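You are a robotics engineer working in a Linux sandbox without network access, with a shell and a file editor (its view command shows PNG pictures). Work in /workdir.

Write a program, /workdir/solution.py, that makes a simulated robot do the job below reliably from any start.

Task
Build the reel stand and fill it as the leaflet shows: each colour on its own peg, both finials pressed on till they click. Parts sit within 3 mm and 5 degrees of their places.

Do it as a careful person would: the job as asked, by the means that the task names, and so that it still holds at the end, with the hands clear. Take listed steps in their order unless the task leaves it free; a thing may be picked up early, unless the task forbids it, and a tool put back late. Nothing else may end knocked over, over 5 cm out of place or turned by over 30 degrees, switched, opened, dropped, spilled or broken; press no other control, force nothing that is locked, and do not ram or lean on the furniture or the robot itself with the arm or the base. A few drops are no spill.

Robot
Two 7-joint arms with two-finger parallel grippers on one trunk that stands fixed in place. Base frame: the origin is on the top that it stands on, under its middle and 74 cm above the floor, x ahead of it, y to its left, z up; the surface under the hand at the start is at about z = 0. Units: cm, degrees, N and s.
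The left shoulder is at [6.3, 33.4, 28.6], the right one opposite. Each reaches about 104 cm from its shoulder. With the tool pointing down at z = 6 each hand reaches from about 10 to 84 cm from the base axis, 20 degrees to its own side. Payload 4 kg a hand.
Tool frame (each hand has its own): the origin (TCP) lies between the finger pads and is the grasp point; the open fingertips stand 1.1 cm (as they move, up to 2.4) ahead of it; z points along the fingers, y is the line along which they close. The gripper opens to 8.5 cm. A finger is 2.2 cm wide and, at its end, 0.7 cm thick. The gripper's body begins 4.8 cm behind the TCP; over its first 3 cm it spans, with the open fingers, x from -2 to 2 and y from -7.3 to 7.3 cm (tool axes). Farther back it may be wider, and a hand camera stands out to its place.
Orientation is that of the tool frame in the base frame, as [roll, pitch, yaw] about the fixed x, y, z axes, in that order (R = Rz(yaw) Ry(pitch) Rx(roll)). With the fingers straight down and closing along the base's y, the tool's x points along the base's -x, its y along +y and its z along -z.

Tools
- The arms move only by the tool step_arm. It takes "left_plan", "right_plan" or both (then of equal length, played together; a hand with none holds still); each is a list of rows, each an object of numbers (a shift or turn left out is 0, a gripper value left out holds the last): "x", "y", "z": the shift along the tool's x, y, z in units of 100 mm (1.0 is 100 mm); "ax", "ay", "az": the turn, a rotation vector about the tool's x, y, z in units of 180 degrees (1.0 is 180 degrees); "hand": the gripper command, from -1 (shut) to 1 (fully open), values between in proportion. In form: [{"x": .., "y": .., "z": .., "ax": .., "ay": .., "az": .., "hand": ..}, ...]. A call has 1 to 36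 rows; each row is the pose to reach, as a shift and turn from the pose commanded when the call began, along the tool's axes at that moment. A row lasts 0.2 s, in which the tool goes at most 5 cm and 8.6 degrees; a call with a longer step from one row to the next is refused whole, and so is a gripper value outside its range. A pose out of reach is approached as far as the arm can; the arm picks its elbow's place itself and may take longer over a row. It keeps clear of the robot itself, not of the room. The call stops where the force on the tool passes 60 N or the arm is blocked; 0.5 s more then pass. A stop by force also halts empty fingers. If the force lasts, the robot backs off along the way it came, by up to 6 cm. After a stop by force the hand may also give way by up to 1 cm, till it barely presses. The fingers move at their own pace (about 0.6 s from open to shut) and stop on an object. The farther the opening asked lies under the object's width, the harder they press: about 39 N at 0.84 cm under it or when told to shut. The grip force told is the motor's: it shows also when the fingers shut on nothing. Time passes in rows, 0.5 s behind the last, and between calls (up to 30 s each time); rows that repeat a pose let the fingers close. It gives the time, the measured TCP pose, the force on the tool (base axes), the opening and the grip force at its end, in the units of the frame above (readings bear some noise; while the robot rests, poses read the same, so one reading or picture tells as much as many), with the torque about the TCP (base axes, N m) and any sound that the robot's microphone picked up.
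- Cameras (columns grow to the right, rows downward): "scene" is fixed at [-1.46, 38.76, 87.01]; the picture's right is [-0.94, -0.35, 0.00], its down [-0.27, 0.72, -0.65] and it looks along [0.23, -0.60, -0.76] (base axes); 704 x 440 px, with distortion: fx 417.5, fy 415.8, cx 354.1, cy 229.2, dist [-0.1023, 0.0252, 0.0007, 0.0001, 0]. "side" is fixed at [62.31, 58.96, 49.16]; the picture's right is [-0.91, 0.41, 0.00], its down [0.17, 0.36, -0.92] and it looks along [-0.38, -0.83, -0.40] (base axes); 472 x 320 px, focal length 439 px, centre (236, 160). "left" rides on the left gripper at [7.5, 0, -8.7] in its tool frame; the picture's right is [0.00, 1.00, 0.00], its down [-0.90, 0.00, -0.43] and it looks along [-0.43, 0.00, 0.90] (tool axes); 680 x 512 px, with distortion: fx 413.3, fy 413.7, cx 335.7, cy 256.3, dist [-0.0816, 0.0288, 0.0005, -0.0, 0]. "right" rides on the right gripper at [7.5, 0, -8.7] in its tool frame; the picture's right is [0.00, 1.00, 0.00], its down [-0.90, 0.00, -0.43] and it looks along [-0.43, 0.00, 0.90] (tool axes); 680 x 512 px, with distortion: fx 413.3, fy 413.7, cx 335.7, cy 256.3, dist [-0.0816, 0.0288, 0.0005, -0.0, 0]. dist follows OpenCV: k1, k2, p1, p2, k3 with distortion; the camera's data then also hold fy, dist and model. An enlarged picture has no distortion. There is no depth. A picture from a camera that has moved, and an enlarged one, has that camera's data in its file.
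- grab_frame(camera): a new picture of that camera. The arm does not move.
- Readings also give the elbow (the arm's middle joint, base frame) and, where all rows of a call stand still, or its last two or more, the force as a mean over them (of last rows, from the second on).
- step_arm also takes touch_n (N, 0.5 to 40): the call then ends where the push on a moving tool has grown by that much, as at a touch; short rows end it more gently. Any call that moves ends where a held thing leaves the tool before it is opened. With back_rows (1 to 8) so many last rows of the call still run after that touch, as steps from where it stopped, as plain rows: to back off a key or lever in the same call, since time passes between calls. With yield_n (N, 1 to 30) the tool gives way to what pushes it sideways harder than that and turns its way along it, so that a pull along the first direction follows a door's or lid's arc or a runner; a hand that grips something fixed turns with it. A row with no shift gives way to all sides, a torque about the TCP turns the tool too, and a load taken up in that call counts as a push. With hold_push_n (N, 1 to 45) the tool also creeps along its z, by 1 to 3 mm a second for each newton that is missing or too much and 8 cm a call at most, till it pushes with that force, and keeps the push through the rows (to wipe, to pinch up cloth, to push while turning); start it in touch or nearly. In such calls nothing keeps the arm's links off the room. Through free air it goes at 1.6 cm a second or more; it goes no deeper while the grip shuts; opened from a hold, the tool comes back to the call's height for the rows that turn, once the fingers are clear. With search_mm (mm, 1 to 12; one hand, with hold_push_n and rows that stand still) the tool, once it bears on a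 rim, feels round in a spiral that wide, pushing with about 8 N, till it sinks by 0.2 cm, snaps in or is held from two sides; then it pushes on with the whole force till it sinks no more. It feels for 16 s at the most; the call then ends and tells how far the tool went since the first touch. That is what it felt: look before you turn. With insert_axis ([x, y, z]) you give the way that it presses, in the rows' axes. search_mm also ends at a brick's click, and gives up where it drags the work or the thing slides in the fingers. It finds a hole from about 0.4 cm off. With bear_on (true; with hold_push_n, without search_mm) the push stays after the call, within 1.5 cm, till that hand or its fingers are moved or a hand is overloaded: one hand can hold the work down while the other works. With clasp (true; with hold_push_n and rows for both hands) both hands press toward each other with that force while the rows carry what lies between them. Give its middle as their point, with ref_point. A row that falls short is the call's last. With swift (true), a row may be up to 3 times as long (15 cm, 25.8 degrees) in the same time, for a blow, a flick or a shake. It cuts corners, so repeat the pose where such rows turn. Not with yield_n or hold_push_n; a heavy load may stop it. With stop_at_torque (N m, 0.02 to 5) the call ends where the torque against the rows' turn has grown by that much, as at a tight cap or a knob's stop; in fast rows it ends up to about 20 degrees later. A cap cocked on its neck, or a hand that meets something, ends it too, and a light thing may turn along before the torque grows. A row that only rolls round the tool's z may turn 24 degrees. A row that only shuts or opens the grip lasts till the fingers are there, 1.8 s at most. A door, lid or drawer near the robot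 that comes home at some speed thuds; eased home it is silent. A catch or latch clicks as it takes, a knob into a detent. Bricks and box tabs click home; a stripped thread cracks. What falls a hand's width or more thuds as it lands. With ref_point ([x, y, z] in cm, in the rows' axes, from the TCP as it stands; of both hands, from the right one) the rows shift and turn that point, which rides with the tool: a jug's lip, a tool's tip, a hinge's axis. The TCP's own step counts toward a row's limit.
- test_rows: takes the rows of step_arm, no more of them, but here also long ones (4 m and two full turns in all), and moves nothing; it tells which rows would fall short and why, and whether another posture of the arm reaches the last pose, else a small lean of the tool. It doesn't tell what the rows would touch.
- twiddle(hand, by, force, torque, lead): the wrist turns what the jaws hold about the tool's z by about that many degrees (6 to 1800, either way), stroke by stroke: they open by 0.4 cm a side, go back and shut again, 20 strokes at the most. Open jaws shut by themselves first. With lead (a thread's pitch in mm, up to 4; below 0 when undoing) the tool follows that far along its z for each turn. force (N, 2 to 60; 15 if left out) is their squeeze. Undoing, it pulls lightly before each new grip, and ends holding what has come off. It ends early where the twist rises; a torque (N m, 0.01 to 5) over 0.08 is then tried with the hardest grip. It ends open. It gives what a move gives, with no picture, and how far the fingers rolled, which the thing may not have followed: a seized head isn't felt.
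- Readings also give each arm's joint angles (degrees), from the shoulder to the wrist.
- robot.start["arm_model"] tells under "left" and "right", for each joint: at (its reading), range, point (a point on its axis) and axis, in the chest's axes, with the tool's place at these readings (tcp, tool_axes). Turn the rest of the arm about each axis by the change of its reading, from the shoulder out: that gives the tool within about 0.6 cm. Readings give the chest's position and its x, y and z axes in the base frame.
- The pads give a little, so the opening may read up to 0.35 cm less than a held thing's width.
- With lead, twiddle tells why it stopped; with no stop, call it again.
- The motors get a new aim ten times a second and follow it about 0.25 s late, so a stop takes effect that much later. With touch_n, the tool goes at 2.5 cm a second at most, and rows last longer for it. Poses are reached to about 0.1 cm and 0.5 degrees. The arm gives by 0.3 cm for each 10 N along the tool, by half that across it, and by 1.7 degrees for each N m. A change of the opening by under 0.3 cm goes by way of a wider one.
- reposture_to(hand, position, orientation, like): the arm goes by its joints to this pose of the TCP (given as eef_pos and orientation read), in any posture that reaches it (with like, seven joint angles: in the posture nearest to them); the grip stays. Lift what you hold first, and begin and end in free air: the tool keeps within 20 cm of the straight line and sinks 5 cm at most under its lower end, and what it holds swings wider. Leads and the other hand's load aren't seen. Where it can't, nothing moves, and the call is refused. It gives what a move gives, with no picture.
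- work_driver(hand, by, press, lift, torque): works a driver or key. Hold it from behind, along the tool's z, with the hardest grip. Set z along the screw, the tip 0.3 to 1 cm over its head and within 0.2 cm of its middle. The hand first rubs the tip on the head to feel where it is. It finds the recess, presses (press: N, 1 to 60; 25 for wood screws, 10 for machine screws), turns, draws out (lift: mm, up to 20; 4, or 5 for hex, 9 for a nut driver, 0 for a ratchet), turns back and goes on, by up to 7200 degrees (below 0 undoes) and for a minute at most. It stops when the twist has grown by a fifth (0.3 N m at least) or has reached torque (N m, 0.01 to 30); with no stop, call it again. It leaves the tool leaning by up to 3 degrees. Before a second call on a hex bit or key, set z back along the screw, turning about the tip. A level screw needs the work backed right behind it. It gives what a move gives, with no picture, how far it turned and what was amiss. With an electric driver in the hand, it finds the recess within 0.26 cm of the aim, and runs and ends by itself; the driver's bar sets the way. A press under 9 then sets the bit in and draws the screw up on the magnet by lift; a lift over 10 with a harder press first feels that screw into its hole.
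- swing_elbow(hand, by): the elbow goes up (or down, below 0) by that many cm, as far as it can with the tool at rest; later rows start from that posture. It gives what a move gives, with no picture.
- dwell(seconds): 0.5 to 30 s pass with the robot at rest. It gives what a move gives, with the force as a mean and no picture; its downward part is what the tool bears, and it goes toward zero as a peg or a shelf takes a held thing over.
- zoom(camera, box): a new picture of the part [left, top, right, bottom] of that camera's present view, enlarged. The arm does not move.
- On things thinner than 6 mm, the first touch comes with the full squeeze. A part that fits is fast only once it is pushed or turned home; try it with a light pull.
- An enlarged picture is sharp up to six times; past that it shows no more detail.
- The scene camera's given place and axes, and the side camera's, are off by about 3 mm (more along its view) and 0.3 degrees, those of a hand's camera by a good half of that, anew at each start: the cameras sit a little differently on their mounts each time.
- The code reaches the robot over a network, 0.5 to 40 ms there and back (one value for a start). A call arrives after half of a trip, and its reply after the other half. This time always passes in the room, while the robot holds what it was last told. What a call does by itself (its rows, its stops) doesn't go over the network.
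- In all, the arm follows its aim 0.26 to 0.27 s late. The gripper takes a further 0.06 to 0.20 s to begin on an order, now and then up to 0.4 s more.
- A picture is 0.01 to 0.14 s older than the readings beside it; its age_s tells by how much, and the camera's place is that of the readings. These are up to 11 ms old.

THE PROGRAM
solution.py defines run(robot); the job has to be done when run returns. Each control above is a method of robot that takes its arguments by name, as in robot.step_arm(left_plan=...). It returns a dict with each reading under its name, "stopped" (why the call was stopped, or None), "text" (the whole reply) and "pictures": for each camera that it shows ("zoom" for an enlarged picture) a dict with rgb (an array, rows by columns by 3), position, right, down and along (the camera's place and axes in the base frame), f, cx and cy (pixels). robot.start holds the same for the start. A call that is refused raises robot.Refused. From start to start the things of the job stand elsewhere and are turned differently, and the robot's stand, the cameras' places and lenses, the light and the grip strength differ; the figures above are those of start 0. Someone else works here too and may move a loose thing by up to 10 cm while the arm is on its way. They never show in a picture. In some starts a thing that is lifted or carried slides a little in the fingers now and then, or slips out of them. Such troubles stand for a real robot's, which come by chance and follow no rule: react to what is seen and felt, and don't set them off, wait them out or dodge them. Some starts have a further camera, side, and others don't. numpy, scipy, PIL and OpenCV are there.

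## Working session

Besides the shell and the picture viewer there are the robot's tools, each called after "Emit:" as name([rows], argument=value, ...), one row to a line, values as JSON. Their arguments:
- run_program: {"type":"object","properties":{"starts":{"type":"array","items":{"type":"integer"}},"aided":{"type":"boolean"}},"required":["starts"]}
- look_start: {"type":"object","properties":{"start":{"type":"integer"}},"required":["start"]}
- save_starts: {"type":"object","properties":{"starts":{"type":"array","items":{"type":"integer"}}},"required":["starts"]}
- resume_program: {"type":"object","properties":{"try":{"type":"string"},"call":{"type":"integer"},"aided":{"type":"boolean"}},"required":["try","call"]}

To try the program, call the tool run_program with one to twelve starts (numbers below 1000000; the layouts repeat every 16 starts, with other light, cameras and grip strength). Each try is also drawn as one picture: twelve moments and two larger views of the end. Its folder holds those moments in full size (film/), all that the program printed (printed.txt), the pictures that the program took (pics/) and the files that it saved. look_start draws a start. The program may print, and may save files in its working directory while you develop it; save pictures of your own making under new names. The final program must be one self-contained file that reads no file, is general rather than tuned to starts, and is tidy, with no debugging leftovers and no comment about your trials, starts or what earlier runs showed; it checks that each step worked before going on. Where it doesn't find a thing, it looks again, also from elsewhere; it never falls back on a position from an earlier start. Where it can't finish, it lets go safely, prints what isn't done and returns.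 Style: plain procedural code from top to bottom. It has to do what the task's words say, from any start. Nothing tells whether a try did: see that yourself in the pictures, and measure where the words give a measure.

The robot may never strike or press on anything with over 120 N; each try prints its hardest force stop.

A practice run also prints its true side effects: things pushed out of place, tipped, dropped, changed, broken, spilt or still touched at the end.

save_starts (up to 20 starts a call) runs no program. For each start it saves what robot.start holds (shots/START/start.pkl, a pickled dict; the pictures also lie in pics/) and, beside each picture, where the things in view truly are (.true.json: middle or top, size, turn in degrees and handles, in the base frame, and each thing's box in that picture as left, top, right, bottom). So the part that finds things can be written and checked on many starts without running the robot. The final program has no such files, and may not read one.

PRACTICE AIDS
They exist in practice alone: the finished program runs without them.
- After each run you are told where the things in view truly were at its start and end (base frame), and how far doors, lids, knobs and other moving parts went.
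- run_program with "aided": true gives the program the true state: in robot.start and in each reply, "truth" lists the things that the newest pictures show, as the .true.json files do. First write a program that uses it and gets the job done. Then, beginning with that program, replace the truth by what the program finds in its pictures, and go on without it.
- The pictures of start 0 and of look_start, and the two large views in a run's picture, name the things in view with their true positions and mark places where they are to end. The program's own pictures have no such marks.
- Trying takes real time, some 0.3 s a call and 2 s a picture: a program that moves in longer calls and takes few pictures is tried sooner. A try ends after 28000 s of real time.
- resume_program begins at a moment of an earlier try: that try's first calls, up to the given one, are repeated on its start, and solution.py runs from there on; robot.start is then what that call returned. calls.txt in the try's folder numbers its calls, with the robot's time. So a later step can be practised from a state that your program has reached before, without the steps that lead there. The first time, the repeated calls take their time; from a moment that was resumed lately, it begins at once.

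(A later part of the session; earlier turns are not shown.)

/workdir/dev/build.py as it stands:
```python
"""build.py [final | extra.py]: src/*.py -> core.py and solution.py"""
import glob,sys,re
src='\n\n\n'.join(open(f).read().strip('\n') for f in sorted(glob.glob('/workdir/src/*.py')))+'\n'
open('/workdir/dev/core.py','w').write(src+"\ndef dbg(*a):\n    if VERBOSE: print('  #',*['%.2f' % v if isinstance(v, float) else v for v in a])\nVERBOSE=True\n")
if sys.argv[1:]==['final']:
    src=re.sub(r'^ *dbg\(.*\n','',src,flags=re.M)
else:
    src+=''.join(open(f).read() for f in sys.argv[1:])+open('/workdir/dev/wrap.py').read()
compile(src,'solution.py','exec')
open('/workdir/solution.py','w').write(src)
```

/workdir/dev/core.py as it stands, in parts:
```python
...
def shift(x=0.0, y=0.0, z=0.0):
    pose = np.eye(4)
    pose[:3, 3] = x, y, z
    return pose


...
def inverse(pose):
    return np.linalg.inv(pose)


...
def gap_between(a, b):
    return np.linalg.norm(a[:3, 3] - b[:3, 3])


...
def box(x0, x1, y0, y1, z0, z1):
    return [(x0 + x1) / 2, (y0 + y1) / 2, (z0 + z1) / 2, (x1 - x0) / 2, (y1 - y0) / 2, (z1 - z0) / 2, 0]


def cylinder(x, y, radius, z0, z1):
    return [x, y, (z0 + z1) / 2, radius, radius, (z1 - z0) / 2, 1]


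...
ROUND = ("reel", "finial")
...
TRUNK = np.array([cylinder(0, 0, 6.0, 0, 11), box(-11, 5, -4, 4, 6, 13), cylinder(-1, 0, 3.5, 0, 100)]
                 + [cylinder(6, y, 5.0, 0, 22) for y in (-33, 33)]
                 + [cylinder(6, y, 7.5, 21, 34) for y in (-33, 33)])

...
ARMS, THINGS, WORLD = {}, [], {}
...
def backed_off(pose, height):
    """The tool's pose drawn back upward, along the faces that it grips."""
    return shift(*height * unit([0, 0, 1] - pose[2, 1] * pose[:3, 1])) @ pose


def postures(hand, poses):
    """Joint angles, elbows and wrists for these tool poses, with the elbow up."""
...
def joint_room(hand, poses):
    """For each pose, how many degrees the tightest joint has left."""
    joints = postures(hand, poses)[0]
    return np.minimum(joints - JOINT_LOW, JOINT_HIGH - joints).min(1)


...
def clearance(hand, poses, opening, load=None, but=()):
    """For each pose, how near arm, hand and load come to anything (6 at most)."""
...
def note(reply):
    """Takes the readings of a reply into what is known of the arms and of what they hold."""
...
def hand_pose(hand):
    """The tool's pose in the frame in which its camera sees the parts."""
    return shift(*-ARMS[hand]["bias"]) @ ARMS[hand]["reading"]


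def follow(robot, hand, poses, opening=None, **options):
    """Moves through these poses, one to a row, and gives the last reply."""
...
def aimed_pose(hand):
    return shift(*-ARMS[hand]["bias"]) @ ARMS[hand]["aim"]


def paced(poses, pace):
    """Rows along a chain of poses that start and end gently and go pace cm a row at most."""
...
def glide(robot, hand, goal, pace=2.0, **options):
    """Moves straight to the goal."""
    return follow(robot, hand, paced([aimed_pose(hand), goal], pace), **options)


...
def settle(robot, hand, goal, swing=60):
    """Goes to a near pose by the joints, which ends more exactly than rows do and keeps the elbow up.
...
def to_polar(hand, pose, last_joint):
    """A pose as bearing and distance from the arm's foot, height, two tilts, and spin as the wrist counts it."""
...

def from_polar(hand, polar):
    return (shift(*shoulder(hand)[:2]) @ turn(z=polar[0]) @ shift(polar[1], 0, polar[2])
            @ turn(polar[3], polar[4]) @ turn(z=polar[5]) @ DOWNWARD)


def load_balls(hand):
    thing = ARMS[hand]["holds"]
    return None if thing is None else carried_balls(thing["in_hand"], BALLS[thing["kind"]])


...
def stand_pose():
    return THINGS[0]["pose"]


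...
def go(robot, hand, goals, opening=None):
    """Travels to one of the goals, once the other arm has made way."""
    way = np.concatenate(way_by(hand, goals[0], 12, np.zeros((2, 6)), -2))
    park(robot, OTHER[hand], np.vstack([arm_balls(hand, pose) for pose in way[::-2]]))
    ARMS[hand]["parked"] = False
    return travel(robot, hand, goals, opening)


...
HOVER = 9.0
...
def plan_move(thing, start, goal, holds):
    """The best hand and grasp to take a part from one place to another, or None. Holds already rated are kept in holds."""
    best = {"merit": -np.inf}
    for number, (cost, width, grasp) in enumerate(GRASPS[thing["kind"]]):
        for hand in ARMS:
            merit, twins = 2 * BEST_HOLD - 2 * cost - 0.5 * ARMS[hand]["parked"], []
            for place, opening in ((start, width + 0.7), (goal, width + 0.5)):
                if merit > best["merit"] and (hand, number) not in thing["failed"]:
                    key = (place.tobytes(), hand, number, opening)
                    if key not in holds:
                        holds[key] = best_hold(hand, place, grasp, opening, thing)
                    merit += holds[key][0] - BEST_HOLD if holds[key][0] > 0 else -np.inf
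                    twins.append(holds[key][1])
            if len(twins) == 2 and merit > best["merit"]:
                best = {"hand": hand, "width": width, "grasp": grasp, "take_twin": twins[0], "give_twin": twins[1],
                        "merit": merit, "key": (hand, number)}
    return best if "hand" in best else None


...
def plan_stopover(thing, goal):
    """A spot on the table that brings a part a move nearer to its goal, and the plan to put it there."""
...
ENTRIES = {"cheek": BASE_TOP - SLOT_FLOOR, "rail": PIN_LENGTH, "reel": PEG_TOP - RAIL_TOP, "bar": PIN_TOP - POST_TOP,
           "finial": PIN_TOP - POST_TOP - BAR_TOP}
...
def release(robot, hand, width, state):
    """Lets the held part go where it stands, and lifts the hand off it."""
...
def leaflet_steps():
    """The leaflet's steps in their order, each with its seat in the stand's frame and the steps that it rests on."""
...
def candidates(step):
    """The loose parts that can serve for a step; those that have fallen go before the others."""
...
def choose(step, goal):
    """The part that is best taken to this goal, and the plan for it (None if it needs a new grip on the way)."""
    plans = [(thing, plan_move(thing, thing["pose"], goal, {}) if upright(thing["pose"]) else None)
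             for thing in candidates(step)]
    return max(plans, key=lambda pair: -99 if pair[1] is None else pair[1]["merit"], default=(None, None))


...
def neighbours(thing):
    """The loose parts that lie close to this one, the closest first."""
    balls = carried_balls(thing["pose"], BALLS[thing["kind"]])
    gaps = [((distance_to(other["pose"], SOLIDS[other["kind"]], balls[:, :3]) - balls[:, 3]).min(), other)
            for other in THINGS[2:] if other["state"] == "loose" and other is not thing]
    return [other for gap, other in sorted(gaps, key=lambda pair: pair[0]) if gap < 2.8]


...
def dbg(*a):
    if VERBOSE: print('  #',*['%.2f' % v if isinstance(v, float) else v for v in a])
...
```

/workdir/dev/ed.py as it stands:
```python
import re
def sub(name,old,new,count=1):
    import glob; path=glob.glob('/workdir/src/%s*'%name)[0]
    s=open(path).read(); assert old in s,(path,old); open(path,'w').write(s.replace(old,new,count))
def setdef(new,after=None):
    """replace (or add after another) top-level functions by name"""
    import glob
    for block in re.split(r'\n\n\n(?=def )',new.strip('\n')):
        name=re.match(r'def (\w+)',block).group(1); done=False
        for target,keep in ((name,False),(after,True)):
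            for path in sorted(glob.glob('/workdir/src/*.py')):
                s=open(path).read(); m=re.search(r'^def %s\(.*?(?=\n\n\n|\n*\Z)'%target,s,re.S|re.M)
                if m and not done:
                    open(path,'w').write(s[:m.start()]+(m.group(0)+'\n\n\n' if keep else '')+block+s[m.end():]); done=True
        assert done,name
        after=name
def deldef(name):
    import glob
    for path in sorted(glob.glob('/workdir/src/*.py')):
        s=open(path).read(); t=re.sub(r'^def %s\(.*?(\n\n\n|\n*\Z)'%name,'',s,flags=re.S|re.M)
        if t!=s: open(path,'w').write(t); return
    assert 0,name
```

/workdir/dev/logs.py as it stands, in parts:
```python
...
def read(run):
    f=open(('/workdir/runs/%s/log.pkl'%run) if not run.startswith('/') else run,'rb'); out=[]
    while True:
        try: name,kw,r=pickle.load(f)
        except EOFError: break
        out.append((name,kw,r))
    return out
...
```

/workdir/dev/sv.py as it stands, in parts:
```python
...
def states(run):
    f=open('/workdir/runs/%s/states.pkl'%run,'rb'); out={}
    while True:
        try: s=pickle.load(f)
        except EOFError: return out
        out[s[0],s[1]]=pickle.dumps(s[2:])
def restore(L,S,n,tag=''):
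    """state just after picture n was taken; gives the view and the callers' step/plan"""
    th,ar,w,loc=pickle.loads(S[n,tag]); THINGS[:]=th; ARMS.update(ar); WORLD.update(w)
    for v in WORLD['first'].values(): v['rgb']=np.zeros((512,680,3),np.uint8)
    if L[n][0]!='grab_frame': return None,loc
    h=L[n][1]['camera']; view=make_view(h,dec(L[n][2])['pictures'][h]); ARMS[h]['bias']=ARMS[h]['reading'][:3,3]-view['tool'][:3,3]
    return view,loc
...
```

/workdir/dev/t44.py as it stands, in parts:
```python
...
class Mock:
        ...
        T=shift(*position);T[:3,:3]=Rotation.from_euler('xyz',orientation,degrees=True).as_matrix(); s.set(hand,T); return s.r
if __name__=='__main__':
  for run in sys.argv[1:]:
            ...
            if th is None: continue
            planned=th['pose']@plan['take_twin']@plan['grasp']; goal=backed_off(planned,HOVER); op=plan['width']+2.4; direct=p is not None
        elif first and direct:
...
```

View /workdir/view/p.png

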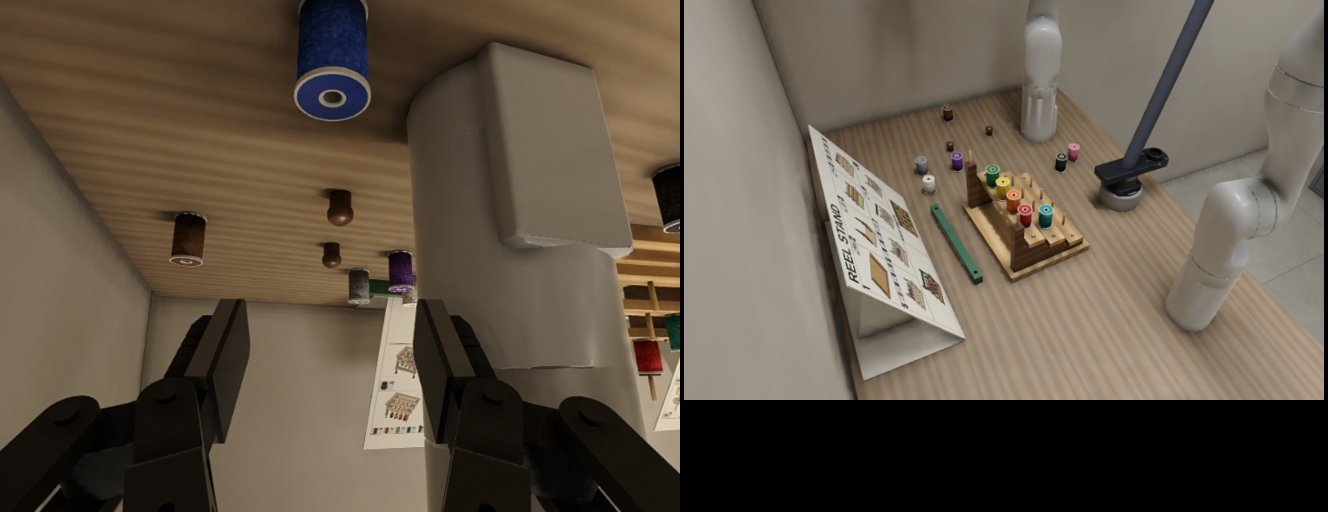

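```bash
cd /workdir/dev && cat > e7.py <<'EOF'
from ed import *
import re,glob
p=glob.glob('/workdir/src/20*')[0]; s=open(p).read()
s=re.sub(r'# Ways round things.*?\n\n(?=# What is known)','''# A small step in each of a pose's polar numbers (see to_polar).
POLAR_STEP = np.array([2.5, 2, 2, 5, 5, 6])

''',s,flags=re.S); open(p,'w').write(s)
sub('20','''                 + [cylinder(6, y, 5.0, 0, 22) for y in (-33, 33)]
                 + [cylinder(6, y, 7.5, 21, 34) for y in (-33, 33)])''','''                 + [solid for y in (-33, 33) for solid in
                    (cylinder(6, y, 5.0, 0, 22), cylinder(6, y, 7.5, 21, 34), box(0, 6, y - 2.8, y + 2.8, 2, 11))])''')
setdef('''
def polar_ends(hand, goal):
    return (to_polar(hand, aimed_pose(hand), ARMS[hand]["joints"][6]),
            to_polar(hand, goal, postures(hand, goal[None])[0][0, 6]))


def polar_line(a, b, least=0):
    return np.linspace(a, b, int(max(np.abs((b - a) / POLAR_STEP).max(), least)) + 2)
''',after='from_polar')
setdef('''
def way_by(hand, a, b, rise, bulge, least_room):
    """Legs (up, over, down) between two polar poses, so high over the lower one as far as the arm reaches that."""
    polars = polar_line(a, b, abs(bulge))
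    polars[:, 1] += bulge * np.sin(np.linspace(0, np.pi, len(polars)))
    over = np.array([from_polar(hand, polar) for polar in polars])
    over[:, 2, 3] = np.maximum(polars[:, 2], min(a[2], b[2]) + rise)
    floors = np.r_[a[2], np.full(len(polars) - 2, min(a[2], b[2])), b[2]]
    for _ in range(30):
        tight = (joint_room(hand, over) < least_room) & (over[:, 2, 3] > floors)
        if not tight.any():
            break
        over[tight, 2, 3] = np.maximum(over[tight, 2, 3] - 1.5, floors[tight])
    up, down = ([shift(z=z - pose[2, 3]) @ pose for z in np.linspace(pose[2, 3], end, int((pose[2, 3] - end) / 2) + 2)]
                for pose, end in ((over[0], a[2]), (over[-1], b[2])))
    return [np.array(up[::-1]), over, np.array(down)]


def winding_way(hand, a, b, free):
    """Legs between two polar poses, found by growing a tree of free lines from each till they meet; or None."""
    def toward(polar, aim):
        polars = polar_line(polar, aim)
        return polars[np.r_[free(polars[1:]), False].argmin()]

    trees, random = [[[a]], [[b]]], np.random.default_rng(0)
    low, high = np.minimum(a, b) - (15, 12, 0, 25, 25, 60), np.maximum(a, b) + (15, 12, 20, 25, 25, 60)
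    for count in range(500):
        aim, tips = random.uniform(low, high), []
        for tree in trees[::(-1) ** count]:
            chain = min(tree, key=lambda chain: np.linalg.norm((chain[-1] - aim) / POLAR_STEP))
            aim = toward(chain[-1], aim)
            tree.append(chain + [aim])
            tips.append(aim)
        if np.allclose(*tips):
            corners, legs = trees[0][-1] + trees[1][-1][-2::-1], [[a, a]]
            while len(corners) > 1:
                reached = max([1] + [i for i, corner in enumerate(corners) if np.allclose(toward(corners[0], corner), corner)])
                legs.append(polar_line(corners[0], corners[reached]))
                corners = corners[reached:]
            return [np.array([from_polar(hand, polar) for polar in leg]) for leg in legs + [[b, b]]]
    return None


def plan_way(hand, goal, opening):
    """The legs of a way to the goal that keeps well clear of things, as plain a one as will do; or None."""
    def free(polars):
        poses = np.array([from_polar(hand, polar) for polar in polars])
        steps = np.abs((polars[:, None] - [a, b]) / POLAR_STEP).max(2)
        return ((joint_room(hand, poses) > least_room)
                & (clearance(hand, poses, opening, load) > np.minimum((least_gaps + 0.12 * steps).min(1), 2.0)))

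    start, load, (a, b) = aimed_pose(hand), load_balls(hand), polar_ends(hand, goal)
    least_gaps = np.minimum(clearance(hand, np.array([start, goal]), opening, load), 0.4) - 0.3
    least_room = min(joint_room(hand, start[None])[0] - 1, -2)
    if least_gaps[1] < -0.3 or joint_room(hand, goal[None])[0] < least_room:
        return None
    detours = sorted((rise + abs(bulge), rise, bulge) for rise in range(0, 44, 4) for bulge in (0, 8, -8, 16, -16))
    best, best_cost = None, np.inf
    for cost, rise, bulge in detours:
        if cost >= best_cost:
            break
        legs = way_by(hand, a, b, rise, bulge, least_room)
        poses = np.concatenate(legs)
        if joint_room(hand, poses).min() < least_room:
            continue
        gaps = clearance(hand, poses, opening, load)
        aside = np.linalg.norm(poses[:, None, :2, 3] - [start[:2, 3], goal[:2, 3]], axis=2)
        over = gaps[len(legs[0]):-len(legs[2])]
        cost += 4 * (np.maximum((4.0 if load is None else 3.0) - over, 0) ** 2).sum()
        if cost < best_cost and (gaps > np.minimum((least_gaps + 0.15 * aside).min(1), 0.5)).all():
            best, best_cost = legs, cost
    return best or winding_way(hand, a, b, free)


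def stops_on(hand, leg, spacing):
    """Poses on a leg, so many cm apart at most, between which the joints swing so little that they stay near it."""
    swings = np.abs(np.diff(postures(hand, leg)[0], axis=0)).max(1)
    lengths = np.maximum(swings / 3.2, np.linalg.norm(np.diff(leg[:, :3, 3], axis=0), axis=1))
    return leg[1:][np.diff(np.cumsum(lengths) // spacing, append=-1) != 0]


def travel(robot, hand, goals, opening=None):
    """Goes to the first of the goals to which there is a free way. False if the arm doesn't arrive at one."""
    for goal in goals:
        legs = plan_way(hand, goal, max(ARMS[hand]["opening"], opening or 0))
        if legs is not None:
            up, *overs, down = legs
            dbg("way", len(overs), float(clearance(hand, np.concatenate(overs), ARMS[hand]["opening"], load_balls(hand)).min()))
            stops = [stop for leg in overs for stop in stops_on(hand, leg, 10 if len(overs) == 1 else 6)]
            return (not follow(robot, hand, paced(up, 3.0), opening)["stopped"]
                    and all(settle(robot, hand, stop) for stop in stops)
                    and (gap_between(down[0], goal) < 0.05 or
                         not follow(robot, hand, paced(down, 3.0))["stopped"] and settle(robot, hand, goal))
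                    and gap_between(hand_pose(hand), goal) < 0.5)
        dbg("no way", hand, aimed_pose(hand)[:3, 3], goal[:3, 3])
    return False
''')
sub('50','way_by(hand, goals[0], 12, np.zeros((2, 6)), -2)','way_by(hand, *polar_ends(hand, goals[0]), 12, 0, -2)')
EOF
python3 e7.py; python3 build.py; cat > t53.py <<'EOF'
"""whole job on the kinematic mock, from a run's first step: planner and ways only"""
from t44 import *
log=[]
core.dbg=lambda *a: log.append('W%d/%.1f'%a[1:3] if a[0]=='way' and (a[1]>1 or a[2]<1) else 'NOWAY' if a[0]=='no way' else '')
def job(run,jitter=None):
    L,S=read(run),states(run); first=min(n for n,t in S if t); v,loc=restore(L,S,first,'step'); steps=leaflet_steps(); m=Mock(); note(m.r); out=[]; t0=time.time()
    for st in steps:
        goal=stand_pose()@st['seat']; k=st['kind']; log.clear(); done=False
        if jitter: jitter(candidates(st)[0])
        for i in range(12):
            th,plan=choose(st,goal); dest=goal
            if plan is None:
                for one in [th]+neighbours(th):
                    dest,plan=plan_stopover(one,goal if one is th else one['pose']); log.append('via' if one is th else 'nb')
                    if plan: th=one; break
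            if plan is None: break
            h=plan['hand']; g=th['pose']@plan['take_twin']@plan['grasp']
            if not go(m,h,[backed_off(g,HOVER)],plan['width']+2.4): th['failed'].append(plan['key']); continue
            glide(m,h,g,opening=plan['width']); th.update(state='held',in_hand=inverse(plan['grasp'])); ARMS[h]['holds']=th; rise(m,h,5)
            tool=dest@plan['give_twin']@plan['grasp']; ok=go(m,h,[shift(z=5 if dest is not goal else ENTRIES[k]+3 if k in ROUND else HOVER)@tool])
            glide(m,h,tool if ok else g); release(m,h,plan['width'],'placed' if ok and dest is goal else 'loose')
            if ok: th.update(pose=dest,failed=[])
            else: th['failed'].append(plan['key'])
            if ok and dest is goal: done=True; break
        s=' '.join(filter(None,log))
        if s or not done: out.append('%s: %s'%(st['name'].replace(' reel',''),s[:60])+('' if done else ' FAILED %s'%th['pose'][:2,3]))
        if not done: th.update(pose=goal,state='placed')
    print(run,'%.0fs'%(time.time()-t0),' | '.join(out),flush=True)
if __name__=='__main__':
    for run in sys.argv[1:]: job(run)
EOF
export OMP_NUM_THREADS=1 OPENBLAS_NUM_THREADS=1; (python3 t53.py 016_start11{2,3,4,5,6,7,8,9} > /tmp/a.txt 2>&1 &  python3 t53.py 017_start12{0,1,2,3,4,5,6,7} > /tmp/b.txt 2>&1; wait); cat /tmp/a.txt /tmp/b.txt
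```

```text
016_start112 5s 
016_start113 5s 
016_start114 7s brown: W1/0.8 W1/0.8 | right finial: W1/1.0 W1/1.0
016_start115 7s purple: W1/0.3
016_start116 5s red: W1/0.8
016_start117 7s purple: W1/0.9 | black: W1/0.8 | top bar: W1/0.8
016_start118 5s 
016_start119 5s 
017_start120 7s red: W1/0.5
017_start121 5s red: W1/0.6 W1/0.6
017_start122 7s 
017_start123 71s red: W1/1.0 | orange: W1/0.6 W1/0.6 | blue: NOWAY NOWAY NOWAY NOWAY via NOWAY via NOWAY via W1/0.5
017_start124 8s bottom rail: W2/0.9 | top rail: W2/1.5 | brown: W1/0.8
017_start125 5s right finial: W1/0.7
017_start126 6s purple: W1/0.2 | pink: W1/0.7 W3/0.7
017_start127 5s 
```

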